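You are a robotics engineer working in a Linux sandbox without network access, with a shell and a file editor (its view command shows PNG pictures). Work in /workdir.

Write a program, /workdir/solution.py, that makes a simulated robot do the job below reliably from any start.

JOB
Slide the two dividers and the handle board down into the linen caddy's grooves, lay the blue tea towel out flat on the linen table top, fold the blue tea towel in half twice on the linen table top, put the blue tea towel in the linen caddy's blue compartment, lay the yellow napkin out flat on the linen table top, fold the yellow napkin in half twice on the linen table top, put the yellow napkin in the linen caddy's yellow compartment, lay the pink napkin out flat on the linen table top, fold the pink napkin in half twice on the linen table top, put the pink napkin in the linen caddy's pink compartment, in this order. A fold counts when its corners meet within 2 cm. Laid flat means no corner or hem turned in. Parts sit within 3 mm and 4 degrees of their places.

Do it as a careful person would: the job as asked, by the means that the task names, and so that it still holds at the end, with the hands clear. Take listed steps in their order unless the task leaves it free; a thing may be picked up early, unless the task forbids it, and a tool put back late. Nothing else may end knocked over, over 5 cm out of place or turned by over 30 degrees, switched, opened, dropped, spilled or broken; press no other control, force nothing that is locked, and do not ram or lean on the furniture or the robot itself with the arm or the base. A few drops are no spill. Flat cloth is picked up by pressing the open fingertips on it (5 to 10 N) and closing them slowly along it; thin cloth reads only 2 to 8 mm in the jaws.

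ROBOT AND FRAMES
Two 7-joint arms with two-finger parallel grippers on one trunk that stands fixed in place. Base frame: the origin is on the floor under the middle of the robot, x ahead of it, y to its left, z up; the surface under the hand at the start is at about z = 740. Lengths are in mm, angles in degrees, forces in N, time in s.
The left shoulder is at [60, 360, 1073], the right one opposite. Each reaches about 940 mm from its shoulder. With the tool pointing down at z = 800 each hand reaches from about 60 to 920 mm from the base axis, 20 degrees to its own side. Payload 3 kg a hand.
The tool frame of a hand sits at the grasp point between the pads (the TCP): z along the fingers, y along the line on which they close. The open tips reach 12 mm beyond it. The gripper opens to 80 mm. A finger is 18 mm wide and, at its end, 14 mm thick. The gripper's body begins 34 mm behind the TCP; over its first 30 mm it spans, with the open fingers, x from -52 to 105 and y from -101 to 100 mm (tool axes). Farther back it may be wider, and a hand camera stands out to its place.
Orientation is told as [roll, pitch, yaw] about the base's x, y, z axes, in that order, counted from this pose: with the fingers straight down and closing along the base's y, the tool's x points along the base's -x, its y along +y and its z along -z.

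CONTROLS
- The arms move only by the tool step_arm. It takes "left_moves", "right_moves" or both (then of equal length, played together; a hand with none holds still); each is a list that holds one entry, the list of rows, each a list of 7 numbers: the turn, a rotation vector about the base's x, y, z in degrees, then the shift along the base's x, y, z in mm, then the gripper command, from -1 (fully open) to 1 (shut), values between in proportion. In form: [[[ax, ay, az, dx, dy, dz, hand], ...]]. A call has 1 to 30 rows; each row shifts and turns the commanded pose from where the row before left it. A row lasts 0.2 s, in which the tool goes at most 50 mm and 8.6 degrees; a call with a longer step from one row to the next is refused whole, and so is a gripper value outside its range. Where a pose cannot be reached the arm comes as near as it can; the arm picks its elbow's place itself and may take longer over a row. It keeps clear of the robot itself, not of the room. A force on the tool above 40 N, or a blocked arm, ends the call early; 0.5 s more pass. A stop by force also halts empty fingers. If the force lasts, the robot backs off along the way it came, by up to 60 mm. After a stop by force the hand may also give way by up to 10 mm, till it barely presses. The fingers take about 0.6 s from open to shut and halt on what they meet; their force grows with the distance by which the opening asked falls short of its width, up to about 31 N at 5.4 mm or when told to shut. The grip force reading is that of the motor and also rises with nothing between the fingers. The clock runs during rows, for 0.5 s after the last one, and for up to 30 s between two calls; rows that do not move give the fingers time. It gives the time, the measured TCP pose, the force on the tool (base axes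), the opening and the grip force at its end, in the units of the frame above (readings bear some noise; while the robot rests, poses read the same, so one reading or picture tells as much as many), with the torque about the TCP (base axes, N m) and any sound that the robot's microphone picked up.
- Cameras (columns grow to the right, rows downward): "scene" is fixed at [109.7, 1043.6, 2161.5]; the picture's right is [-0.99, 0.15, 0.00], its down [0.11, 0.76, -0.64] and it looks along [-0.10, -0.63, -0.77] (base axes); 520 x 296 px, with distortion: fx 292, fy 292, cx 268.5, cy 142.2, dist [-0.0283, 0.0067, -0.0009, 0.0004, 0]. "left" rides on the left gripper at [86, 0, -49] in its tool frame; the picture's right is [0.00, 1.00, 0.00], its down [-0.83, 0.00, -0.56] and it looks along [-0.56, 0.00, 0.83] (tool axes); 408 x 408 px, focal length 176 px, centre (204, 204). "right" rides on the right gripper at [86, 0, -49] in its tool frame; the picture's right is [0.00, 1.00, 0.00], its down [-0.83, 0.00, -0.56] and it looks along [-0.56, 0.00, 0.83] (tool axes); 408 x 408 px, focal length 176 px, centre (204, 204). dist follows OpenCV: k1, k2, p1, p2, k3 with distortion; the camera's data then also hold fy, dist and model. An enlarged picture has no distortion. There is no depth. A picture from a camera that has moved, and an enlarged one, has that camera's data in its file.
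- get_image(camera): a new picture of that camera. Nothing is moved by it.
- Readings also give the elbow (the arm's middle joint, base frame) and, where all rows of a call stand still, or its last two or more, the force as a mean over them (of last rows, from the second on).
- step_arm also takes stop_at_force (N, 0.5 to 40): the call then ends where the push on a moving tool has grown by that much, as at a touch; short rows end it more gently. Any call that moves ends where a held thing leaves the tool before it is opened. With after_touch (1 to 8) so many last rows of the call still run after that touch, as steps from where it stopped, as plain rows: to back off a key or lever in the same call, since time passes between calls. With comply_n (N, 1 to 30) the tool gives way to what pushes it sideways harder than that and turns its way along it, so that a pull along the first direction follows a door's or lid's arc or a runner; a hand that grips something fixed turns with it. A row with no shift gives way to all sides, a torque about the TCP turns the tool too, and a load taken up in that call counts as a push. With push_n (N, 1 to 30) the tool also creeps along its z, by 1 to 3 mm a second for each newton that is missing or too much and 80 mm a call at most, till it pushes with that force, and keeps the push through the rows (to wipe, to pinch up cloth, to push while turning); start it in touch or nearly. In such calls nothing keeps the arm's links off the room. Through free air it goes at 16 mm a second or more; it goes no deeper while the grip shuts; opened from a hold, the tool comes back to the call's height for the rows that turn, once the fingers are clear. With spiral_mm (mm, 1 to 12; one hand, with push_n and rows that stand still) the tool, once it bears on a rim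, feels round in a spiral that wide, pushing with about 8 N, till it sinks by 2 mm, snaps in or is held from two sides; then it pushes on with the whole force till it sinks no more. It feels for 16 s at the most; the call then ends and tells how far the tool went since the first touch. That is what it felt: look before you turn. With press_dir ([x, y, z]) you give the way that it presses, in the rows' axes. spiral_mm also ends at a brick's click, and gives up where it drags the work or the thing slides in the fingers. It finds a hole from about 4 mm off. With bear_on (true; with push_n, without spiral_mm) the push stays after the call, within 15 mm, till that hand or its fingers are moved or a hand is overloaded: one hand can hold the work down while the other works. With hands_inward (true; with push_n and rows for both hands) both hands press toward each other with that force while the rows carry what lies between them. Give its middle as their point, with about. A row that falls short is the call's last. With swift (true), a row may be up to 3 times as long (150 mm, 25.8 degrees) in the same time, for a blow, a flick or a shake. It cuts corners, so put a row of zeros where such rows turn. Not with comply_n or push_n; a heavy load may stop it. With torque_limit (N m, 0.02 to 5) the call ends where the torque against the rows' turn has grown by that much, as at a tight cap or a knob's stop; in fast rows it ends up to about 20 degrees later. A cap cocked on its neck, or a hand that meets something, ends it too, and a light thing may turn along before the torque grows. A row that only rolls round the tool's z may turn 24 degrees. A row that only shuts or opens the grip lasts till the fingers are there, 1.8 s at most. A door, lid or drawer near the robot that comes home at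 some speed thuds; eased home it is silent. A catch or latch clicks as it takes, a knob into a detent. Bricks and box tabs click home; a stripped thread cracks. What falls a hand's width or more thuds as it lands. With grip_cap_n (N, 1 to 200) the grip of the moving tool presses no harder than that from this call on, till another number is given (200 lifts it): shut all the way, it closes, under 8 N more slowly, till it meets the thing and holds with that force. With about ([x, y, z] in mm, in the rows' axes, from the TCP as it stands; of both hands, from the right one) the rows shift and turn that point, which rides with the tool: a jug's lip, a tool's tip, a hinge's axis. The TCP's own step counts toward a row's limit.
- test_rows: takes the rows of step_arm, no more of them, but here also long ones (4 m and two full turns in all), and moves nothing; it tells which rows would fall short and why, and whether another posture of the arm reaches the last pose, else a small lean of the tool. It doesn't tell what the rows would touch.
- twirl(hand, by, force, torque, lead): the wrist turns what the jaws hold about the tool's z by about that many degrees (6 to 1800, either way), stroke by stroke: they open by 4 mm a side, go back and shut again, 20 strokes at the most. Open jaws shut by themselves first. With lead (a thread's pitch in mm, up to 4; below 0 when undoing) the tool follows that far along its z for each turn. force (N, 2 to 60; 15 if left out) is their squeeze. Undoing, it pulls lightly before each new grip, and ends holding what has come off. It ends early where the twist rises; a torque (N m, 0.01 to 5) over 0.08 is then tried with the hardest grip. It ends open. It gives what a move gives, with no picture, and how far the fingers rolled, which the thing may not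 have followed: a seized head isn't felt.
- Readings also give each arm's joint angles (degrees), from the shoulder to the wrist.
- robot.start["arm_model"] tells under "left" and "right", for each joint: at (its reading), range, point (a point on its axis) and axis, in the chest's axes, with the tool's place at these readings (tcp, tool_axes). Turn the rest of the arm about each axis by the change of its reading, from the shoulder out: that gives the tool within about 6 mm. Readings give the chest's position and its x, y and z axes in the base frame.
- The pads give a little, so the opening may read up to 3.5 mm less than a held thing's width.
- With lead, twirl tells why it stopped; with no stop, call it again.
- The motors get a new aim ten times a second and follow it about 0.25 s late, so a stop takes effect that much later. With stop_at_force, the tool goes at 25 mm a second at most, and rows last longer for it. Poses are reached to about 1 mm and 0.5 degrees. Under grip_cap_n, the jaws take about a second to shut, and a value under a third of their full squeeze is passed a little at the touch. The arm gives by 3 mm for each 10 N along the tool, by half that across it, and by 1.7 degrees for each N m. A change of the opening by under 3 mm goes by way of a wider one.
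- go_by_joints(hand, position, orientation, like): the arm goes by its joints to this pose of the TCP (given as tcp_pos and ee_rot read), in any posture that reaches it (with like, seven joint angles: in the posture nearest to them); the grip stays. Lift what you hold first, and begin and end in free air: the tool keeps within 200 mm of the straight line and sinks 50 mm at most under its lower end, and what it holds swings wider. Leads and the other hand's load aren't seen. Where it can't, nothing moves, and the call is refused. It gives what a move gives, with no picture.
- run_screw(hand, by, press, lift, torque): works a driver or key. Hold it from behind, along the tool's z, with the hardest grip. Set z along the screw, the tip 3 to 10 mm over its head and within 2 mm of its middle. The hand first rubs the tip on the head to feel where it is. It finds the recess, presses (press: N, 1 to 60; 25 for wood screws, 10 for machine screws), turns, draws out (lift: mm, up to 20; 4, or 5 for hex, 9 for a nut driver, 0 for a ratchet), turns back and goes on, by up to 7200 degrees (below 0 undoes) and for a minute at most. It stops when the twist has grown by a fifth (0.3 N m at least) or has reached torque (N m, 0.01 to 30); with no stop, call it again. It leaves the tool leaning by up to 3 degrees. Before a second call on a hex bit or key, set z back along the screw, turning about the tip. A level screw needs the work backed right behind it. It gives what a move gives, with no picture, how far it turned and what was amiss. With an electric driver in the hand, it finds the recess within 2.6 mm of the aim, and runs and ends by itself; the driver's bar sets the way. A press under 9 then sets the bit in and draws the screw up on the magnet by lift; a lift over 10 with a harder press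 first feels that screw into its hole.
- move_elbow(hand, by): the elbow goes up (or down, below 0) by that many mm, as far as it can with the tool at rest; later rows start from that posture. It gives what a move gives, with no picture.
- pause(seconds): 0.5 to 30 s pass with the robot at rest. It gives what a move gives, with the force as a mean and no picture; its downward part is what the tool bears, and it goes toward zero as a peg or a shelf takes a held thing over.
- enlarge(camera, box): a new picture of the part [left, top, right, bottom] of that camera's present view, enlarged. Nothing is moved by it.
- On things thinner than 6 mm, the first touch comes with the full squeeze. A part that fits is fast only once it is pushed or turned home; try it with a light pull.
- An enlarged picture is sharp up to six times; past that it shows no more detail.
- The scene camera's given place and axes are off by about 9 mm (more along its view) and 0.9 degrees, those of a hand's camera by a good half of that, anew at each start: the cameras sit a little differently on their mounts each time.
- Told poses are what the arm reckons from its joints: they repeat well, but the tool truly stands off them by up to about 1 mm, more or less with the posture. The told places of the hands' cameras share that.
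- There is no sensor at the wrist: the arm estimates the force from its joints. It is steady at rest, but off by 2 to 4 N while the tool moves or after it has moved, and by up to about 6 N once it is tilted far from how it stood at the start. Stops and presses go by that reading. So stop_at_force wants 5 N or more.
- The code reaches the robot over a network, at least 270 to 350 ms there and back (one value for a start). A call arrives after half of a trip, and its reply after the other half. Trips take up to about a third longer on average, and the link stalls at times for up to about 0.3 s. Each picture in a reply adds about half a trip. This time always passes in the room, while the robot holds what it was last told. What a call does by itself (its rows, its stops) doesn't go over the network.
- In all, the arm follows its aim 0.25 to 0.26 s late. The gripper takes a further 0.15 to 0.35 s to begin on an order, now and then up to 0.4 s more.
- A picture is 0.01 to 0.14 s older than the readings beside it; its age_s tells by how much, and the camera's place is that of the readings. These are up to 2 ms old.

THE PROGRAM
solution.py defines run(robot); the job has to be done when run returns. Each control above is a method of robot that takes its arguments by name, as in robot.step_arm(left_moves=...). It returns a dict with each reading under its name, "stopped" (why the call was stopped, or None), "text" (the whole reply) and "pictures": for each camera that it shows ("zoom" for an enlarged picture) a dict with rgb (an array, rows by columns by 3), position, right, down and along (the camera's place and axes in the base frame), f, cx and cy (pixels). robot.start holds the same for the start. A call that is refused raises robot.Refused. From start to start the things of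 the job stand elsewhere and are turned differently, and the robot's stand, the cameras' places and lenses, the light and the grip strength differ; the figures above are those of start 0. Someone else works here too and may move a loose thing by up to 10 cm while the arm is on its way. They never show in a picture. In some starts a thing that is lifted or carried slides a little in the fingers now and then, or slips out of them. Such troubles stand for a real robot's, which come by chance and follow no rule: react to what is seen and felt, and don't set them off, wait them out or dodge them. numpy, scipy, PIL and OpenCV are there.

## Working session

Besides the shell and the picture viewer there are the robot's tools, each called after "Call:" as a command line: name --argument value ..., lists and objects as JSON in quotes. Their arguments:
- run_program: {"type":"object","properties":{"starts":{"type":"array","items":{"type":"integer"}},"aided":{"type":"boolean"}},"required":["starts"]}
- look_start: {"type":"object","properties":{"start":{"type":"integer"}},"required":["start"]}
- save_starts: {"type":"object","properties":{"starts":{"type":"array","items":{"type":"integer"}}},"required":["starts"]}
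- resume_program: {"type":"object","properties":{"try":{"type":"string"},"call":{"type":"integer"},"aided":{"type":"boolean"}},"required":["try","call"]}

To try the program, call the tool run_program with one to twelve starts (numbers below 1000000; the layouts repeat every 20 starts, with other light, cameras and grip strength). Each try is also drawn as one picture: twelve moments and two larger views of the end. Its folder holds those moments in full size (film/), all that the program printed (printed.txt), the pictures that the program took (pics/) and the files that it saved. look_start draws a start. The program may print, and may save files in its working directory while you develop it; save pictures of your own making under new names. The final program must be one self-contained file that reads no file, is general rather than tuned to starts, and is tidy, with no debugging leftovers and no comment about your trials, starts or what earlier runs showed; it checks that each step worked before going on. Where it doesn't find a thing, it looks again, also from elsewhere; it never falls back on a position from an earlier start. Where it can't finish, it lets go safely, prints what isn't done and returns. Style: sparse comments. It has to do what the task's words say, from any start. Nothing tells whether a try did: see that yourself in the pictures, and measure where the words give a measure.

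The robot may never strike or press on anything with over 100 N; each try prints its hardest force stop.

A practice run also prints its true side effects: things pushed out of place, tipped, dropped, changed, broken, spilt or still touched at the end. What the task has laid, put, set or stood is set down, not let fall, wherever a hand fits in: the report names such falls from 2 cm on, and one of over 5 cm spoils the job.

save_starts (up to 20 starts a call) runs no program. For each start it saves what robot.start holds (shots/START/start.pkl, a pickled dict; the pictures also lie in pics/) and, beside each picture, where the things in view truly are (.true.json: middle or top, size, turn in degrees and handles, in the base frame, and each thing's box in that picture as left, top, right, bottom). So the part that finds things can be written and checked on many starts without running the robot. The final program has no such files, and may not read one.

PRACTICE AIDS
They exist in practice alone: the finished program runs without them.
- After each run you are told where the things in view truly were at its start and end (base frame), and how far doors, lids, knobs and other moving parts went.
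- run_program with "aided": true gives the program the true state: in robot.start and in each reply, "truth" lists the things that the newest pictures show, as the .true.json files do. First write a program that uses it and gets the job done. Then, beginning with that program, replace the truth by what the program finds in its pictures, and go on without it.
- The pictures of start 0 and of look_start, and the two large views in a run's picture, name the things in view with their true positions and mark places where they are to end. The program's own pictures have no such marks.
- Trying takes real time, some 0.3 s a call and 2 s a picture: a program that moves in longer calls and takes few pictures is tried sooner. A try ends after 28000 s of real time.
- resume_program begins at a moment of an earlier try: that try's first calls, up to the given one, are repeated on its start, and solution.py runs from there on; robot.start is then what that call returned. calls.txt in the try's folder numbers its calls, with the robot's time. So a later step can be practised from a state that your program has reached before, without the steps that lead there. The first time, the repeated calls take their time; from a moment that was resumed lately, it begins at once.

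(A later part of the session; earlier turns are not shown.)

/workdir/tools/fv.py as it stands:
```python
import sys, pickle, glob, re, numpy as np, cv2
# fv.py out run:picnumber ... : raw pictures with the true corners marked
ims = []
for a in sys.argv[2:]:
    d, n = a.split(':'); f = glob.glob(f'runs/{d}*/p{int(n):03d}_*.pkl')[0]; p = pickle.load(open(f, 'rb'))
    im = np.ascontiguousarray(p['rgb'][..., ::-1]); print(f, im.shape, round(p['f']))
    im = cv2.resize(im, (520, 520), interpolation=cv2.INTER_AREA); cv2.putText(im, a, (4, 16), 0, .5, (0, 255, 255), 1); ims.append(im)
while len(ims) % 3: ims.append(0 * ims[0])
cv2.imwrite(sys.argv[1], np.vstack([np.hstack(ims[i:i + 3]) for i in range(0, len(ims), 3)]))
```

```bash
cd /workdir; for d in runs/065_*; do echo "$d: $(sed '/LANE/,$d' $d/log.txt | cut -c7- | sed 's/holder.*//; s/stopped in row//; s/  */ /g' | cut -c1-75 | tr '\n' '|' | cut -c1-900)"; done; echo; for d in runs/039_*; do echo "$d: $(grep -h 'seated\|NOT IN' $d/log.txt | cut -c7-32 | tr '\n' '|')"; done
```

```text
runs/065_start200:  0] layout 0| 97] seated near divider | 156] NOT IN [80.0, 5.2]| 168] NOT IN [80.0, 5.2]| 226] seated far divider | 302] seated handle board |
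runs/065_start201:  0] layout 1| 27] REACH right (row 6: the arm is stretched; short by 14.0 mm and 2.0 deg| 95] seated near divider | 102] REACH right (row 6: the arm is stretched; short by 15.0 mm and 2.0 de| 170] seated far divider | 177] REACH right (row 6: the arm is stretched; short by 14.0 mm and 2.0 de| 244] seated handle board |
runs/065_start202:  0] layout 2| 77] NOT IN [79.9, 5.5]| 131] seated near divider | 201] seated far divider | 267] seated handle board |
runs/065_start203:  0] layout 3| 75] NOT IN [80.0, 5.4]| 133] seated near divider | 159] NOT IN [80.0, 5.6]| 201] NOT IN [80.0, 5.4]| 247] NOT IN [80.0, 5.4]| 307] seated far divider | 367] NOT IN [80.0, 5.6]| 408] NOT IN [80.0, 5.6]| 468] seated handle board |
runs/065_start204:  0] layout 4| 86] seated near divider | 160] seated far divider | 190] STOP 23 (right hand): the held thing left the tool; the commanded pos| 190] NOT IN [80.0, 0.0]| 199] rescue handle board [ 495. -473. 795. -90. 1. -3.]| 233] rescue handle board [ 496. -269. 745. 0. -0. 90.]| 245] rescue handle board [ 495. -268. 745. 180. 0. -91.]| 254] rescue handle board [ 495. -269. 745. 180. -0. -90.]| 266] rescue handle board [ 495. -268. 745. -180. 0. -91.]| 276] rescue handle board [ 495. -269. 745. -0. -0. 91.]| 288] rescue handle board [ 496. -268. 746. 0. -0. 90.]| 298] rescue handle board [ 494. -269. 745. -0. -0. 91.]| 309] rescue handle board [ 495. -269. 745. 180. 0. -91.]| 321] rescue handle board [ 495. -269. 746. 0. -0. 92.]| 332] rescue handle board [ 496. -268. 745. 0. 0. 91.]| 335] END|
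runs/065_start205:  0] layout 5| 88] seated near divider | 155] seated far divider | 224] seated handle board |
runs/065_start207:  0] layout 7| 98] seated near divider | 109] REACH right (row 1: joint 4 at its end (1 is at the shoulder); short | 176] seated far divider | 235] NOT IN [80.0, 5.6]| 322] seated handle board |
runs/065_start209:  0] layout 9| 94] seated near divider | 165] seated far divider | 236] seated handle board |
runs/065_start210:  0] layout 10| 92] seated near divider | 146] NOT IN [80.0, 5.3]| 207] seated far divider | 276] seated handle board |
runs/065_start213:  0] layout 13| 92] seated near divider | 116] NOT IN [80.0, 5.5]| 126] NOT IN [80.0, 5.5]| 135] NOT IN [80.0, 5.5]| 143] NOT IN [80.0, 5.5]| 185] NOT IN [80.0, 5.7]| 193] NOT IN [80.0, 5.7]| 202] NOT IN [80.0, 5.7]| 210] NOT IN [80.0, 5.7]| 251] NOT IN [80.0, 5.7]| 259] NOT IN [80.0, 5.7]| 267] NOT IN [80.0, 5.7]| 276] NOT IN [80.0, 5.7]| 317] NOT IN [80.0, 5.7]| 325] NOT IN [80.0, 5.7]| 334] NOT IN [80.0, 5.7]| 342] NOT IN [80.0, 5.7]| 369] REACH right (row 1: joint 4 at its end (1 is at the shoulder); short | 390] NOT IN [80.0, 5.7]| 399] STOP 1 (right hand): the held thing left the tool; the commanded pose| 425] NOT IN [80.0, 5.7]| 433] NOT IN [80.0, 5.7]| 441] NOT IN [80.0, 5.7]| 450] NOT IN [80.0, 5.7]| 491] NOT IN [80.0, 5.7]| 499] NOT IN [80.0, 5.7]| 507] NOT IN [80.0, 5.7]| 515] NOT IN [80.0, 5.7]| 556] NOT IN [80.0, 5.7]| 564] NOT IN [80.0, 5.7]| 572] NOT IN [80.0, 5.7]| 580] NO
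runs/065_start215:  0] layout 15| 28] REACH right (row 6: the arm is stretched; short by 6.0 mm and 1.0 degr| 97] seated near divider | 105] REACH right (row 6: the arm is stretched; short by 4.0 mm and 1.0 deg| 173] seated far divider | 180] REACH right (row 6: the arm is stretched; short by 4.0 mm and 1.0 deg| 250] seated handle board |
runs/065_start217:  0] layout 17| 97] seated near divider | 169] seated far divider | 245] seated handle board |

runs/039_start140:   95] seated near divider | 153] NOT IN [79.9, 5.2]| 212] seated far divider h| 267] NOT IN [79.9, 5.5]| 323] seated handle board |
runs/039_start141:   91] seated near divider | 161] seated far divider h| 254] seated handle board |
runs/039_start142:   89] seated near divider | 162] seated far divider h| 232] seated handle board |
runs/039_start144:   97] seated near divider | 168] seated far divider h| 240] seated handle board |
runs/039_start145:   99] seated near divider | 159] NOT IN [79.9, 5.3]| 217] seated far divider h| 295] seated handle board |
runs/039_start149:   88] seated near divider | 163] seated far divider h| 239] seated handle board |
runs/039_start150:   83] NOT IN [79.9, 5.5]| 138] seated near divider | 191] NOT IN [79.9, 5.5]| 250] seated far divider h| 308] NOT IN [79.9, 5.5]| 368] seated handle board |
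runs/039_start153:   90] seated near divider | 149] NOT IN [79.9, 5.3]| 206] seated far divider h| 283] seated handle board |
```

```bash
cd /workdir; for d in runs/065_*; do grep -h "FOLD\|STOW\| far [0-9N]" $d/log.txt | cut -c7-220 | sed 's/mid \[[^]]*\]//; s/, /,/g; s/\. */ /g; s/  */ /g' | sed "s/^/${d: -3}/"; done
```

```text
200 760] FOLD True f -0 d 261 w 202 excess [4 5 ] [5 5 ] [-4 -7 0 -2 ] true [8,252,4,256,260,248] [[133,-93,4],[125,-95,5],[-127,-95,3],[-123,-95,1]]
200 794] far 234 depth 261 true [[234,-95,1],[227,-97,2],[92,-95,107],[91,-95,101]]
200 807] FOLD True f -0 d 131 w 202 excess [ 1 -1 ] [-4 -4 0 -2 ] true [2,2,9,12,4,11] [[66,-94,1],[66,-94,3],[64,-95,4],[56,-94,7]]
200 869] STOW True out 0 -6 -3 [2,2,5,9,4,7] [[-67,93,9],[-66,95,10],[-65,94,12],[-60,94,14]]
201 437] FOLD True f 1 d 259 w 200 excess [0 2 ] [0 4 ] [-4 -5 -0 -2 ] true [5,255,4,253,256,252] [[129,-94,1],[128,-99,2],[-127,-96,3],[-124,-94,1]]
201 478] far 232 depth 259 true [[234,-87,1],[229,-93,1],[98,-95,108],[91,-95,99]]
201 491] FOLD True f 0 d 131 w 203 excess [3 5 ] [-2 -3 -4 -1 ] true [4,6,14,20,10,17] [[66,-91,1],[65,-95,2],[64,-101,3],[50,-101,6]]
201 558] STOW True out 0 -1 0 [5,2,12,13,7,12] [[-63,91,9],[-65,95,11],[-66,97,12],[-55,100,14]]
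201 840] FOLD True f 0 d 256 w 130 excess [-2 4 ] [-2 2 ] [-3 -3 -1 -4 ] true [254,3,253,3,252,255] [[127,-59,1],[-127,-61,1],[-125,-63,2],[128,-62,2]]
201 882] far 225 depth 256 true [[227,-54,1],[72,-57,105],[106,-58,105],[228,-57,2]]
201 892] FOLD True f 1 d 127 w 132 excess [-0 4 ] [-1 -7 -2 -2 ] true [16,7,10,2,9,17] [[64,-60,1],[52,-69,6],[57,-66,2],[66,-61,2]]
202 457] FOLD True f -0 d 258 w 201 excess [2 6 ] [1 5 ] [-4 -3 -0 -1 ] true [3,259,7,252,258,253] [[-127,-98,3],[-128,-96,1],[131,-97,1],[125,-99,3]]
202 492] far 227 depth 258 true [[89,-97,107],[88,-95,105],[231,-97,1],[226,-99,3]]
202 503] FOLD True f 1 d 132 w 202 excess [4 1 ] [-2 -4 -1 -2 ] true [5,17,4,8,13,13] [[59,-96,9],[54,-96,9],[69,-96,1],[65,-96,3]]
202 565] STOW True out 0 -2 -2 [4,13,3,7,9,11] [[-59,98,15],[-55,98,16],[-66,96,9],[-64,98,10]]
202 864] FOLD True f -1 d 259 w 129 excess [1 2 ] [2 2 ] [-9 -6 -1 -0 ] true [10,253,2,248,246,255] [[-123,-62,1],[-130,-55,1],[123,-58,1],[125,-59,1]]
202 899] far 229 depth 259 true [[89,-59,103],[80,-49,111],[225,-55,1],[227,-56,1]]
202 909] FOLD True f 0 d 128 w 131 excess [-1 2 ] [-3 -7 -1 -2 ] true [5,14,5,17,13,16] [[55,-61,12],[58,-58,14],[62,-59,1],[67,-57,1]]
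2031258] FOLD True f 1 d 258 w 201 excess [3 5 ] [3 6 ] [-2 -2 -0 0 ] true [11,252,6,254,255,251] [[-128,-89,1],[-125,-92,11],[127,-99,5],[126,-95,1]]
2031293] far 234 depth 258 true [[91,-87,109],[94,-92,107],[229,-97,5],[228,-93,1]]
2031306] FOLD True f 0 d 133 w 202 excess [5 3 ] [-3 -5 -1 -2 ] true [11,7,4,13,12,8] [[59,-93,12],[61,-96,2],[55,-100,3],[53,-97,1]]
2031366] STOW True out 0 -4 0 [12,9,4,14,12,12] [[-61,93,20],[-65,93,9],[-58,98,10],[-54,97,9]]
205 477] FOLD False f -0 d 263 w 202 excess [9 5 ] [10 2 ] [-3 -5 0 -2 ] true [7,253,7,254,260,247] [[130,-96,2],[123,-98,3],[-130,-99,2],[-124,-95,1]]
205 752] FOLD True f 0 d 262 w 202 excess [2 7 ] [2 5 ] [-3 -5 1 0 ] true [5,256,15,248,257,247] [[-127,-98,3],[-126,-93,1],[130,-93,1],[121,-96,13]]
205 797] far 231 depth 262 true [[94,-96,109],[92,-91,107],[232,-93,1],[223,-96,13]]
205 808] FOLD True f -0 d 130 w 201 excess [-0 -1 ] [-4 -4 -2 -3 ] true [6,14,3,9,11,12] [[59,-96,10],[54,-93,10],[65,-93,1],[63,-95,2]]
205 869] STOW True out 0 -3 0 [3,13,5,8,10,10] [[-60,93,17],[-57,93,18],[-66,91,9],[-63,95,10]]
2051191] FOLD True f 0 d 259 w 131 excess [4 3 ] [3 4 ] [-3 -1 -2 -0 ] true [244,18,254,4,256,243] [[-130,-61,1],[114,-50,9],[126,-64,8],[-128,-64,1]]
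2051228] far 229 depth 259 true [[74,-60,105],[217,-47,9],[230,-61,8],[98,-64,107]]
2051238] FOLD True f -0 d 128 w 130 excess [-0 -1 ] [-2 -5 -1 -2 ] true [17,21,11,1,13,18] [[56,-63,10],[51,-47,5],[65,-62,1],[57,-63,9]]
207 661] FOLD False f 2 d 262 w 199 excess [8 5 ] [ 8 -2 ] [-8 -3 -2 -1 ] true [9,257,9,255,264,248] [[131,-95,5],[124,-98,1],[-133,-93,1],[-124,-96,1]]
2071276] FOLD True f 0 d 260 w 201 excess [2 6 ] [1 6 ] [-4 -4 0 -3 ] true [4,253,28,237,254,236] [[127,-94,1],[126,-98,2],[-127,-98,1],[-109,-77,1]]
2071313] far 233 depth 260 true [[231,-89,1],[230,-93,2],[91,-98,106],[89,-79,86]]
2071326] FOLD True f 2 d 130 w 203 excess [1 3 ] [-5 -1 -3 -2 ] true [5,8,30,32,12,33] [[62,-92,1],[63,-96,3],[60,-100,8],[37,-86,21]]
2071390] STOW True out 0 -3 1 [5,4,30,27,6,30] [[-61,92,9],[-65,95,10],[-63,98,10],[-43,84,28]]
2071660] FOLD True f -0 d 258 w 128 excess [3 2 ] [4 3 ] [-5 -5 -0 -1 ] true [11,256,8,250,257,249] [[-127,-58,12],[-126,-60,1],[130,-61,1],[123,-63,3]]
2071699] far None depth 258 true [[118,-47,98],[77,-58,102],[234,-56,1],[226,-59,3]]
2071709] FOLD True f 1 d 129 w 131 excess [2 5 ] [-2 -6 -1 -1 ] true [11,18,6,2,7,12] [[56,-62,3],[46,-67,3],[63,-62,1],[57,-63,2]]
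209 448] FOLD True f 0 d 258 w 199 excess [5 3 ] [3 3 ] [-1 -3 1 -1 ] true [2,258,7,256,260,254] [[131,-97,2],[129,-98,2],[-129,-99,3],[-125,-93,1]]
209 502] far 229 depth 258 true [[232,-81,2],[229,-82,2],[96,-94,112],[89,-75,107]]
209 516] FOLD False f -1 d 135 w 208 excess [ 5 13 ] [ -4 -3 -17 -2 ] true [4,14,13,14,17,10] [[66,-88,2],[63,-90,3],[62,-104,1],[54,-96,5]]
2091115] FOLD True f 0 d 258 w 201 excess [0 5 ] [2 4 ] [-4 -7 -1 -1 ] true [5,254,4,251,253,252] [[-125,-95,2],[-126,-90,1],[128,-93,1],[126,-96,1]]
2091154] far 234 depth 258 true [[91,-93,111],[90,-91,101],[234,-88,1],[228,-94,1]]
2091166] FOLD True f -3 d 134 w 202 excess [7 1 ] [-4 -2 -2 -2 ] true [15,14,6,9,8,10] [[67,-97,6],[52,-96,7],[64,-91,1],[60,-97,1]]
2091230] STOW True out 0 -2 2 [15,16,11,8,12,9] [[-67,97,13],[-52,100,14],[-61,88,9],[-60,99,9]]
2091465] FOLD True f -0 d 256 w 130 excess [3 2 ] [4 3 ] [-6 -5 -1 -1 ] true [253,2,252,4,252,253] [[-125,-57,2],[128,-60,1],[127,-61,2],[-125,-61,1]]
2091503] far 230 depth 256 true [[79,-57,99],[232,-56,1],[231,-57,2],[90,-63,103]]
2091513] FOLD True f 1 d 129 w 131 excess [0 2 ] [-4 -1 -3 -1 ] true [7,1,5,7,6,6] [[59,-60,4],[65,-59,1],[64,-60,1],[63,-65,2]]
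215 590] FOLD True f 0 d 261 w 201 excess [4 5 ] [3 3 ] [-4 -1 -1 -0 ] true [9,256,9,253,257,252] [[126,-97,9],[125,-94,1],[-131,-94,2],[-127,-94,10]]
215 630] far 232 depth 261 true [[226,-96,9],[228,-92,1],[91,-91,108],[96,-88,114]]
215 642] FOLD True f 3 d 130 w 200 excess [ 3 -1 ] [-2 -3 -1 -1 ] true [5,14,13,5,11,4] [[62,-97,4],[63,-93,1],[54,-97,11],[65,-93,5]]
215 711] STOW True out 0 0 -1 [5,10,12,6,9,8] [[-63,98,11],[-59,95,9],[-59,97,19],[-67,94,11]]
215 952] FOLD True f 0 d 256 w 129 excess [-1 4 ] [-1 4 ] [-5 -3 -1 -0 ] true [255,6,249,2,250,254] [[-129,-58,1],[126,-57,2],[121,-61,3],[-128,-60,1]]
215 989] far 227 depth 256 true [[84,-58,109],[228,-55,3],[222,-58,3],[117,-50,102]]
215 999] FOLD True f -0 d 128 w 131 excess [-1 2 ] [-3 -4 -2 -1 ] true [8,6,3,3,3,5] [[58,-61,4],[63,-56,1],[58,-59,2],[61,-60,3]]
217 477] FOLD True f 0 d 259 w 199 excess [1 2 ] [1 4 ] [-4 -3 1 -1 ] true [5,255,3,254,256,253] [[126,-93,1],[125,-98,2],[-130,-95,3],[-128,-93,1]]
217 511] far 233 depth 259 true [[233,-90,1],[232,-94,2],[92,-93,110],[91,-92,105]]
217 524] FOLD True f 3 d 129 w 201 excess [1 1 ] [-3 -3 0 -2 ] true [5,1,10,13,5,10] [[63,-92,1],[62,-97,2],[62,-96,3],[53,-97,7]]
217 592] STOW True out 0 -1 0 [4,2,7,8,5,8] [[-60,91,9],[-63,94,10],[-63,94,12],[-57,95,15]]
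217 912] FOLD True f 0 d 257 w 129 excess [2 3 ] [1 2 ] [-2 -3 -1 -1 ] true [7,253,5,253,252,254] [[124,-61,8],[125,-61,1],[-128,-61,1],[-129,-63,6]]
217 955] far 229 depth 257 true [[227,-57,8],[228,-57,1],[54,-40,96],[60,-45,95]]
217 965] FOLD True f 0 d 131 w 131 excess [3 2 ] [-4 -4 -3 -2 ] true [1,8,9,5,7,4] [[59,-58,2],[60,-58,1],[55,-61,7],[62,-62,1]]
```

```bash
cd /workdir; ls runs/065_start213/p0[0-3]*.pkl | xargs -n1 basename | tr '\n' ' '; echo; sed -n 45,80p runs/065_start213/calls.txt | awk '{printf "%s %s %s|", $1, $2, $4}'; echo; ls runs/065_start204/p0*.pkl | xargs -n1 basename | tr '\n' ' '; grep -n "" runs/065_start204/calls.txt | sed -n 88,125p | awk '{printf "%s %s %s|", $2, $3, $5}'; python3 tools/fv.py view/a.png 065_start213:15 065_start213:16 065_start213:17 065_start213:18 065_start213:19 065_start213:20 >/dev/null
```

```text
p001_pic.pkl p002_pic.pkl p003_pic.pkl p004_pic.pkl p005_pic.pkl p006_find.pkl p007_find.pkl p008_find.pkl p009_find.pkl p010_find.pkl p011_find.pkl p012_find.pkl p013_find.pkl p014_find.pkl p015_find.pkl p016_find.pkl p017_find.pkl p018_find.pkl p019_find.pkl p020_find.pkl p021_find.pkl p022_find.pkl p023_find.pkl p024_find.pkl p025_find.pkl p026_find.pkl p027_find.pkl p028_find.pkl p029_find.pkl p030_find.pkl p031_find.pkl p032_find.pkl p033_find.pkl p034_find.pkl p035_find.pkl p036_find.pkl p037_find.pkl p038_find.pkl p039_find.pkl 
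45 90.7 step_arm|46 92.0 step_arm|47 95.3 step_arm|48 95.7 enlarge|49 98.5 step_arm|50 98.8 enlarge|51 101.3 step_arm|52 101.6 enlarge|53 103.9 test_rows|54 104.9 step_arm|55 107.9 step_arm|56 108.3 enlarge|57 109.7 step_arm|58 111.7 step_arm|59 113.3 step_arm|60 115.6 step_arm|61 116.0 enlarge|62 117.4 step_arm|63 121.3 step_arm|64 124.5 step_arm|65 126.5 step_arm|66 126.8 enlarge|67 128.2 step_arm|68 129.6 step_arm|69 132.8 step_arm|70 134.7 step_arm|71 135.1 enlarge|72 136.6 step_arm|73 138.0 step_arm|74 141.2 step_arm|75 143.1 step_arm|76 143.4 enlarge|77 144.9 step_arm|78 146.3 step_arm|79 149.6 step_arm|80 151.5 step_arm|
p001_pic.pkl p002_pic.pkl p003_pic.pkl p004_pic.pkl p005_pic.pkl p006_find.pkl p007_find.pkl p008_find.pkl p009_find.pkl p010_find.pkl p011_find.pkl p012_find.pkl p013_find.pkl p014_find.pkl p015_find.pkl p016_find.pkl p017_find.pkl p018_find.pkl p019_find.pkl p020_find.pkl p021_find.pkl p022_find.pkl p023_find.pkl p024_find.pkl p025_find.pkl p026_find.pkl p027_find.pkl p028_find.pkl p029_find.pkl p030_find.pkl p031_find.pkl p032_find.pkl p033_find.pkl p034_find.pkl p035_find.pkl p036_find.pkl p037_find.pkl p038_find.pkl p039_find.pkl p040_find.pkl p041_find.pkl p042_find.pkl p043_find.pkl p044_find.pkl p045_find.pkl p046_find.pkl p047_find.pkl p048_find.pkl p049_find.pkl p050_find.pkl p051_find.pkl p052_find.pkl p053_find.pkl p054_find.pkl p055_find.pkl 178.1 s |180.2 s |182.0 s |184.3 s |184.6 s |190.1 s |193.4 s |193.7 s |195.9 s |196.3 s |199.4 s |199.8 s |201.5 s |203.4 s |206.2 s |208.9 s |210.0 s |211.4 s |213.9 s |215.0 s |218.6 s |221.3 s |223.1 s |224.8 s |227.2 s |227.5 s |230.0 s |230.3 s |232.9 s |233.2 s |238.0 s |238.3 s |241.2 s |241.6 s |244.7 s |245.1 s |248.6 s |249.0 s |
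```

View /workdir/view/a.png

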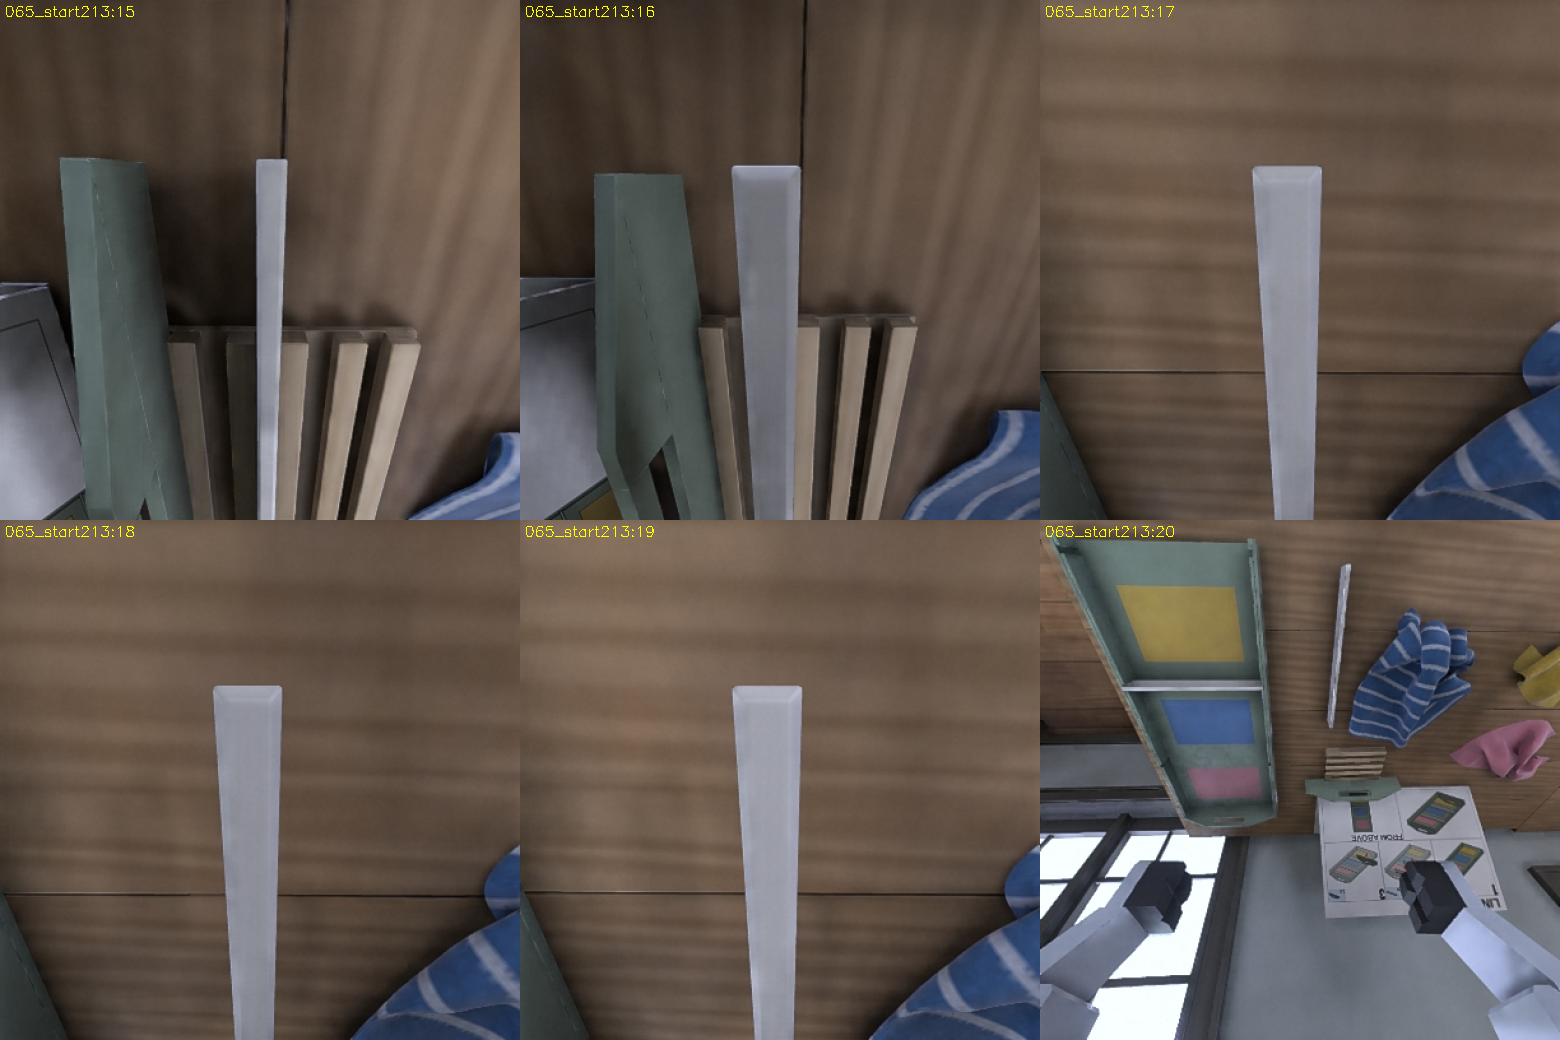

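```bash
cd /workdir; wc -l src/*.py; cat src/a_core.py src/b_view.py
```

```text
  227 src/a_core.py
  248 src/b_view.py
  174 src/c1_caddy.py
  459 src/c2_boards.py
  704 src/d_cloth.py
   18 src/e_run.py
 1830 total
"""Fit the linen caddy's boards, then lay out, fold and stow the three cloths."""
from collections import namedtuple

import cv2
import numpy as np
from scipy.optimize import least_squares
from scipy.spatial.transform import Rotation

TABLE = 740.0
TIP = 12.0
DOWN = TABLE + TIP + 2
CLEAR = TABLE + 120
HANDS = ('left', 'right')
SIDE = {'left': 1, 'right': -1}
OTHER = {'left': 'right', 'right': 'left'}
CAMERA_AT = np.array([86.0, 0.0, -49.0])
CAMERA_AXES = np.array([[0, 1, 0], [-0.827, 0, -0.562], [-0.562, 0, 0.827]]).T
SHUT = 0.0
SQUARE_ON = {h: np.array([0.0, 0.0, -90 * SIDE[h]]) for h in HANDS}

# A way point: position, (roll, pitch, yaw) and opening; None keeps the last value.
Way = namedtuple('Way', 'at turn opening', defaults=(None, None, None))


class Failed(Exception):
    """A step could not be done."""


def vec(*values):
    return np.array(values, float)


def norm(v):
    return float(np.linalg.norm(v))


def unit(v):
    return np.asarray(v, float) / max(norm(v), 1e-9)


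def heading(v):
    return float(np.degrees(np.arctan2(v[1], v[0])))


def along(angle):
    return vec(np.cos(np.radians(angle)), np.sin(np.radians(angle)))


def wrap(angle, middle=0.0, period=360.0):
    return middle + (angle - middle + period / 2) % period - period / 2


def tool_axes(turn):
    return Rotation.from_euler('xyz', turn, degrees=True).as_matrix() @ np.diag([-1.0, 1.0, -1.0])


def closing_along(hand, angle):
    """The upright orientation, camera outboard, whose fingers close along this heading."""
    return vec(0, 0, wrap(angle + 90, -80 * SIDE[hand], 180))


def leaning(turn, towards, angle):
    """This orientation with the fingers tipped towards a level direction."""
    tip = Rotation.from_rotvec(np.cross((0, 0, -1), (*towards[:2], 0)) * angle, degrees=True)
    roll, pitch, yaw = (tip * Rotation.from_euler('xyz', turn, degrees=True)).as_euler('xyz', degrees=True)
    return vec(roll, pitch, wrap(yaw, turn[2]))


def across(v):
    return vec(-v[1], v[0])


class Arms:
    """Moves the two hands through way points and keeps their latest readings."""

    def __init__(self, robot):
        self.robot = robot
        self.now = dict(robot.start)
        self.opening = {h: self.width(h) if self.width(h) > 10 else SHUT for h in HANDS}

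    def at(self, hand):
        return np.array(self.now[hand + '_tcp_pos'], float)

    def turn(self, hand):
        roll, pitch, yaw = self.now[hand + '_ee_rot']
        return vec(roll, pitch, wrap(yaw, -60 * SIDE[hand]))

    def force(self, hand):
        return np.array(self.now[hand + '_force'], float)

    def width(self, hand):
        return float(self.now[hand + '_gripper_width'])

    def rows(self, ways, step, least, swing=7.5):
        pose = {h: (self.at(h), self.turn(h)) for h in ways}
        opening = dict(self.opening)
        rows = {h: [] for h in ways}
        for points in zip(*ways.values()):
            legs, count = {}, least
            for hand, point in zip(ways, points):
                at, turn = pose[hand]
                to = at if point.at is None else np.array(point.at, float)
                to_turn = turn if point.turn is None else np.array(point.turn, float)
                if point.opening is not None:
                    opening[hand] = point.opening
                legs[hand] = (to - at, turn, to_turn - turn)
                pose[hand] = (to, to_turn)
                count = max(count, norm(to - at) / step, norm(to_turn - turn) / swing)
            count = int(np.ceil(count))
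            for hand, (shift, turn, change) in legs.items():
                for i in range(count):
                    a, b = (tool_axes(turn + change * k / count) for k in (i, i + 1))
                    spin = Rotation.from_matrix(b @ a.T).as_rotvec(degrees=True)
                    grip = np.clip(1 - opening[hand] / 40, -1, 1)
                    rows[hand].append([float(v) for v in (*spin, *(shift / count), grip)])
        return rows, opening

    def follow(self, ways, step=45.0, least=1, rest=0, **options):
        """Runs the way points; gives why the move ended early or fell short, else None."""
        rows, self.opening = self.rows(ways, step, least)
        for hand in rows:
            rows[hand] += [[0.0] * 6 + rows[hand][-1][6:]] * rest
        trouble = None
        for i in range(0, len(rows[hand]), 30):
            moves = {h + '_moves': [rows[h][i:i + 30]] for h in rows}
            reply = self.robot.step_arm(**moves, **options)
            self.now.update(reply)
            if reply['stopped']:
                return reply['stopped']
            if 'out of reach' in reply['text']:
                trouble = 'out of reach'
        return trouble

    def can(self, ways, step=1e6, swing=30.0):
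        rows, _ = self.rows(ways, step, 1, swing)
        return 'fall short' not in self.robot.test_rows(**{h + '_moves': [rows[h][:30]] for h in rows})['text']

    def move(self, ways, **options):
        return self.follow({h: [way] for h, way in ways.items()}, **options)

    def rise(self, height=CLEAR):
        low = [h for h in HANDS if self.at(h)[2] < height - 10]
        if low:
            self.move({h: Way((*self.at(h)[:2], height)) for h in low})

    def make_room(self, hand, y):
        """The way point that keeps this hand out of the way of the other one at y."""
        aside = SIDE[hand] * max(330, SIDE[hand] * y + 420)
        if SIDE[hand] * (self.at(hand)[1] - aside) > -10 and self.at(hand)[2] > 1000:
            return Way()
        return Way((420, aside, 1080), SQUARE_ON[hand], 80)

    def travel(self, ways):
        """Moves through free air; a hand without a way point makes room."""
        self.rise()
        hand, way = next(iter(ways.items()))
        return self.move({OTHER[hand]: self.make_room(OTHER[hand], way.at[1]), **ways})

    def off(self, hand, way):
        """How far the hand is from a way point, a degree counting as 2 mm."""
        twist = Rotation.from_matrix(tool_axes(way.turn) @ tool_axes(self.turn(hand)).T).magnitude()
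        return norm(way.at - self.at(hand)) + 2 * np.degrees(twist)

    def unwind(self, hand):
        """Takes an empty hand's arm back to the posture it began in."""
        start = self.robot.start
        self.rise(TABLE + 300)
        try:
            self.now.update(self.robot.go_by_joints(hand=hand, position=start[hand + '_tcp_pos'],
                                                    orientation=start[hand + '_ee_rot'], like=start[hand + '_joint angles']))
        except self.robot.Refused:
            pass

    def poise(self, hand, flare=70.0):
        """Swings the elbow of an empty hand outwards, where it is out of the other arm's way."""
        model, at, turn = self.robot.start['arm_model'][hand], self.at(hand), self.turn(hand)
        chest, shoulder = np.array(self.now['chest position']), np.array(model['point'][0])
        outward = raised(across(unit((at - chest - shoulder)[:2])), 0) * SIDE[hand]
        if abs((self.now[hand + '_elbow'] - chest - shoulder) @ outward - flare) < 45:
            return

        def misfit(angles):
            points = np.array([model['point'][3], model['tcp']], float)
            axes = np.array(model['tool_axes']).T
            for k in range(6, -1, -1):
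                spin = Rotation.from_rotvec(np.multiply(model['axis'][k], angles[k] - model['at'][k]), degrees=True)
                moved = slice(int(k > 2), None)
                points[moved] = spin.apply(points[moved] - model['point'][k]) + model['point'][k]
                axes = spin.as_matrix() @ axes
            return np.r_[points[1] + chest - at, 100 * (axes - tool_axes(turn)).ravel(),
                         0.3 * ((points[0] - shoulder) @ outward - flare), 0.02 * angles[[2, 4]]]

        low, high = np.transpose(model['range'])
        guess = np.clip(np.add(model['at'], [0] * 6 + [SIDE[hand] * turn[2]]), low + 6, high - 6)
        like = least_squares(misfit, guess, bounds=(low + 5, high - 5)).x
        try:
            self.now.update(self.robot.go_by_joints(hand=hand, position=at.tolist(), like=like.tolist(),
                                                    orientation=self.now[hand + '_ee_rot']))
        except self.robot.Refused:
            pass

    def settle(self, hand, way, within):
        """Repeats a move till the hand is this near to it."""
        for _ in range(6):
            if self.off(hand, way) < within:
                return
            self.move({hand: way})

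    def shift(self, hands, by, **options):
        return self.move({h: Way(self.at(h) + by) for h in hands}, **options)

    def grip(self, hands, opening, **options):
        return self.move({h: Way(opening=opening) for h in hands}, **options)

    def release(self):
        """Sets down whatever the hands hold and takes them clear."""
        holding = [h for h in HANDS if self.opening[h] == SHUT and self.width(h) > 0.8]
        if holding:
            self.move({h: Way((*self.at(h)[:2], DOWN)) for h in holding}, step=5, stop_at_force=6)
        self.grip(HANDS, 50)
        self.rise(TABLE + 250)

    def press(self, hands, force):
        for _ in range(3):
            self.move({h: Way() for h in hands}, least=4, push_n=force)
            if all(self.force(h)[2] > force - 2.5 for h in hands):
                return


class View:
    """A picture with its camera's pose, corrected by the mount's measured error."""

    def __init__(self, picture, mount=np.zeros(6)):
        self.rgb = picture.get('rgb')
        self.f, self.centre = float(picture['f']), vec(picture['cx'], picture['cy'])
        self.told = (np.array(picture['position'], float),
                     np.array([picture['right'], picture['down'], picture['along']], float).T)
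        self.correct(mount)

    def correct(self, mount):
        position, axes = self.told
        self.position = position + axes @ mount[:3]
        self.axes = axes @ Rotation.from_rotvec(mount[3:], degrees=True).as_matrix()

    def pixel(self, points):
        local = (np.asarray(points, float) - self.position) @ self.axes
        return self.centre + self.f * local[..., :2] / np.maximum(local[..., 2:], 1e-3)

    def ray(self, pixels):
        flat = (np.asarray(pixels, float) - self.centre) / self.f
        return np.concatenate([flat, np.ones_like(flat[..., :1])], -1) @ self.axes.T

    def ground(self, pixels, z):
        ray = self.ray(pixels)
        return self.position + ray * (z - self.position[2]) / ray[..., 2:]

    def depth(self, points):
        return (np.asarray(points, float) - self.position) @ self.axes[:, 2]

    def past_fingers(self):
        """Which pixels the hand's own fingers cannot cover."""
        rows = (np.arange(len(self.rgb)) - self.centre[1]) / self.f < 0.3
        return np.repeat(rows[:, None], self.rgb.shape[1], 1)


def sample(image, pixels):
    """The picture's values at these pixels; NaN outside it."""
    pixels = (pixels - 0.5).astype(np.float32)
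    return cv2.remap(image.astype(np.float32), pixels[..., 0], pixels[..., 1], cv2.INTER_LINEAR,
                     borderMode=cv2.BORDER_CONSTANT, borderValue=(np.nan,) * 3)


class Plan:
    """A view mapped onto a level plane: rows run along x, columns along y."""

    def __init__(self, view, low, high, z, cell=1):
        self.low = np.array(low, float)
        x, y = np.meshgrid(np.arange(low[0], high[0], cell), np.arange(low[1], high[1], cell), indexing='ij')
        self.xy = np.stack([x, y], -1)
        self.rgb = sample(view.rgb, view.pixel(np.dstack([self.xy, np.full(x.shape, z)])))
        self.seen = np.isfinite(self.rgb).all(-1)
        self.rgb = np.nan_to_num(self.rgb)

    def outline(self, mask):
        contours = cv2.findContours(mask.astype(np.uint8), cv2.RETR_EXTERNAL, cv2.CHAIN_APPROX_NONE)[0]
        return max(contours, key=cv2.contourArea)[:, 0, ::-1] + self.low if contours else None


def chroma(rgb, blur=1.2):
    logs = np.log(cv2.GaussianBlur(rgb.astype(np.float32), (0, 0), blur) + 4)
    return np.stack([logs[..., 0] - logs[..., 1], logs[..., 2] - logs[..., 1]], -1)


def ramp(values, zero, one):
    return np.clip((values - zero) / (one - zero), 0, 1)


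def commonest(tints):
    """The densest tint among these."""
    counts, u, v = np.histogram2d(*tints.T, 100, [[-1, 1], [-1, 1]])
    i, j = np.unravel_index(cv2.GaussianBlur(counts, (0, 0), 1.5).argmax(), counts.shape)
    return vec(u[i] + 0.01, v[j] + 0.01)


def rim_marks(view, corners, level, reach):
    """Where the level drops across a convex body's outline: two corners and a pixel for each mark."""
    if view.depth(corners).min() < 10:
        return np.empty((0, 5))
    pixels = view.pixel(corners)
    hull = cv2.convexHull(pixels.astype(np.float32), returnPoints=False)[:, 0]
    offsets = np.linspace(-reach, reach, 41)
    marks = []
    for i, j in zip(hull, np.roll(hull, -1)):
        count = int(np.clip(norm(corners[j] - corners[i]) / 5, 6, 30))
        points = corners[i] + np.linspace(0.1, 0.9, count)[:, None] * (corners[j] - corners[i])
        outward = -across(unit(pixels[j] - pixels[i])) * view.f / view.depth(points)[:, None]
        profiles = sample(level, view.pixel(points)[:, None] + outward[:, None] * offsets[:, None])
        for pixel, out, profile in zip(view.pixel(points), outward, profiles):
            drop = profile[:-4] - profile[4:]
            k = int(np.argmax(drop))
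            if np.isfinite(drop).all() and 0 < k < len(drop) - 1 and profile[:k + 1].max() - profile[k + 4:].min() > 0.45:
                weights = np.maximum(drop - 0.6 * drop[k], 0) * (np.abs(np.arange(len(drop)) - k) < 9)
                marks.append((i, j, *(pixel + out * (weights @ offsets[2:-2]) / weights.sum()), 1 / norm(out)))
    return np.array(marks).reshape(-1, 5)


def rim_gaps(view, corners, marks):
    """How far each mark lies off the outline, in mm."""
    pixels = view.pixel(corners)
    first, second = pixels[marks[:, 0].astype(int)], pixels[marks[:, 1].astype(int)]
    way, to = second - first, marks[:, 2:4] - first
    return (way[:, 1] * to[:, 0] - way[:, 0] * to[:, 1]) / np.linalg.norm(way, axis=1) * marks[:, 4]


def fit_outlines(start, doubt, scene, reaches):
    """Adjusts the parameters until scene(parameters), a list of (view, corners, level), fits the pictures.

    Gives the parameters and the number of marks that agree with them."""
    start = found = np.array(start, float)
    for reach in reaches:
        marks = [rim_marks(*item, reach) for item in scene(found)]

        def misfit(values):
            gaps = [rim_gaps(view, corners, m) for (view, corners, _), m in zip(scene(values), marks)]
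            return np.concatenate(gaps + [(values - start) / doubt * 0.3])

        found = least_squares(misfit, found, loss='soft_l1', f_scale=reach / 12, x_scale=doubt, max_nfev=40).x
    return found, int((np.abs(misfit(found)[:-len(found)]) < 0.8).sum())


def cloth_mask(plan, colour, wood):
    """Where the plan shows this cloth; tints are taken against the table's."""
    tint = chroma(plan.rgb) - wood
    near = plan.seen & (np.linalg.norm(tint, axis=-1) < 0.15)
    if near.sum() > 2000:
        tint -= np.median(tint[near], 0)
    u, v = np.moveaxis(tint, -1, 0)
    if colour == 'yellow':
        core, rim = v + 1.3 * u < -0.36, v + 1.3 * u < -0.23
    elif colour == 'pink':
        core, rim = (v + 1.3 * u > 0.45) & (u > 0.08), (v + 1.3 * u > 0.3) & (u > -0.02)
    else:
        core, rim = (v - u > 0.85) & (v + u > -0.25), (v - u > 0.38) & (u < -0.12)
    core = cv2.morphologyEx((core & plan.seen).astype(np.uint8), cv2.MORPH_OPEN, np.ones((3, 3)))
    reach = cv2.dilate(core, cv2.getStructuringElement(cv2.MORPH_ELLIPSE, (25, 25)))
    mask = cv2.morphologyEx((rim & plan.seen & (reach > 0)).astype(np.uint8), cv2.MORPH_CLOSE, np.ones((3, 3)))
    return cv2.morphologyEx(mask, cv2.MORPH_OPEN, np.ones((3, 3)))


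Corner = namedtuple('Corner', 'at inward quality index arms ends')


class Shape:
    """A cloth's outline on the table, with the points of it that look like corners."""

    def __init__(self, outline):
        closed = np.vstack([outline, outline[:1]]).astype(float)
        if cv2.contourArea(closed.astype(np.float32), True) < 0:
            closed = closed[::-1]
        closed[:-1] = sum(np.roll(closed[:-1], k, 0) for k in range(-2, 3)) / 5
        closed[-1] = closed[0]
        length = np.r_[0, np.cumsum(np.linalg.norm(np.diff(closed, axis=0), axis=1))]
        self.points = np.stack([np.interp(np.arange(0, length[-1]), length, c) for c in closed.T], -1)
        self.contour = self.points.astype(np.float32)
        moments = cv2.moments(self.contour)
        self.area = moments['m00']
        self.middle = vec(moments['m10'], moments['m01']) / max(self.area, 1)
        self.corners = self.find_corners()

    def stretch(self, start, sense, first, last):
        return self.points[(start + sense * np.arange(first, last)) % len(self.points)]

    def depth(self, point):
        return cv2.pointPolygonTest(self.contour, (float(point[0]), float(point[1])), True)

    def straight_end(self, start, sense):
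        """How far the outline runs straight from here."""
        best = 20
        for count in range(25, min(450, len(self.points) // 2), 5):
            run = self.stretch(start, sense, 3, count)
            way = unit(run[-1] - run[0])
            if np.abs((run - run[0]) @ vec(-way[1], way[0])).max() > 4 + 0.012 * count:
                break
            best = count
        return (start + sense * best) % len(self.points)

    def find_corners(self):
        back = self.points - np.roll(self.points, 14, 0)
        ahead = np.roll(self.points, -14, 0) - self.points
        bend = np.degrees(np.arctan2(back[:, 0] * ahead[:, 1] - back[:, 1] * ahead[:, 0], (back * ahead).sum(1)))
        peak = np.max([np.roll(bend, k) for k in range(-12, 13)], 0)
        corners = []
        for i in np.flatnonzero((bend > 30) & (bend >= peak)):
            arms, anchors, rough = [], [], 0.0
            for sense in (1, -1):
                run = self.stretch(i, sense, 5, 36)
                _, spread, axes = np.linalg.svd(run - run.mean(0))
                arms.append(axes[0] * np.sign(axes[0] @ (run[-1] - run[0])))
                anchors.append(run.mean(0))
                rough = max(rough, spread[1] / np.sqrt(len(run)))
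            angle = np.degrees(np.arccos(np.clip(arms[0] @ arms[1], -1, 1)))
            tip = self.points[i]
            blunt = 10.0
            if 25 < angle < 155:
                t = np.linalg.solve(np.array([arms[0], -arms[1]]).T, anchors[1] - anchors[0])
                blunt = norm(anchors[0] + t[0] * arms[0] - tip)
                if blunt < 6:
                    tip = anchors[0] + t[0] * arms[0]
            quality = np.exp(-((angle - 90) / 18) ** 2 - (rough / 1.8) ** 2 - (blunt / 7) ** 2)
            ends = [self.straight_end(i, sense) for sense in (1, -1)]
            corners.append(Corner(tip, unit(arms[0] + arms[1]), float(quality), i, arms, ends))
        return corners


class Eyes:
    """Takes pictures with the hands' cameras."""

    def __init__(self, robot, arms):
        self.robot, self.arms = robot, arms
        self.mount = {h: np.zeros(6) for h in HANDS}
        self.wood = {}

    def go(self, hand, camera, turn):
        """Takes the hand's camera to this place."""
        way = Way(np.array(camera, float) - tool_axes(turn) @ CAMERA_AT, turn, 80)
        self.arms.travel({hand: way})
        if self.arms.off(hand, way) > 70:
            self.arms.unwind(hand)
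            self.arms.travel({hand: way})

    def aim(self, hand, camera, points, yaw):
        """A close-up of these points from this place."""
        sight = unit(np.mean(points, 0) - camera)
        self.go(hand, camera, leaning(vec(0, 15, yaw), unit(sight[:2]), np.degrees(np.arccos(-sight[2]))))
        return self.close_up(hand, points)

    def whole(self, hand):
        return View(self.robot.get_image(camera=hand)['pictures'][hand], self.mount[hand])

    def close_up(self, hand, points):
        """An enlarged picture that just holds these points."""
        axes = tool_axes(self.arms.turn(hand))
        right, down, ahead = (axes @ CAMERA_AXES).T
        guess = View(dict(position=self.arms.at(hand) + axes @ CAMERA_AT, right=right, down=down,
                          along=ahead, f=176, cx=204, cy=204), self.mount[hand])
        pixels = np.clip(guess.pixel(points), 0, 408)
        low, high = pixels.min(0), pixels.max(0)
        half = np.clip((high - low).max() / 2, 34, 204)
        middle = np.clip((low + high) / 2, half, 408 - half)
        box = [float(v) for v in (*(middle - half), *(middle + half))]
        return View(self.robot.enlarge(camera=hand, box=box)['pictures']['zoom'], self.mount[hand])

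    def plan(self, hand, low, high, z=TABLE + 2):
        box = [(x, y, z) for x in (low[0], high[0]) for y in (low[1], high[1])]
        return Plan(self.close_up(hand, box), low, high, z)
```

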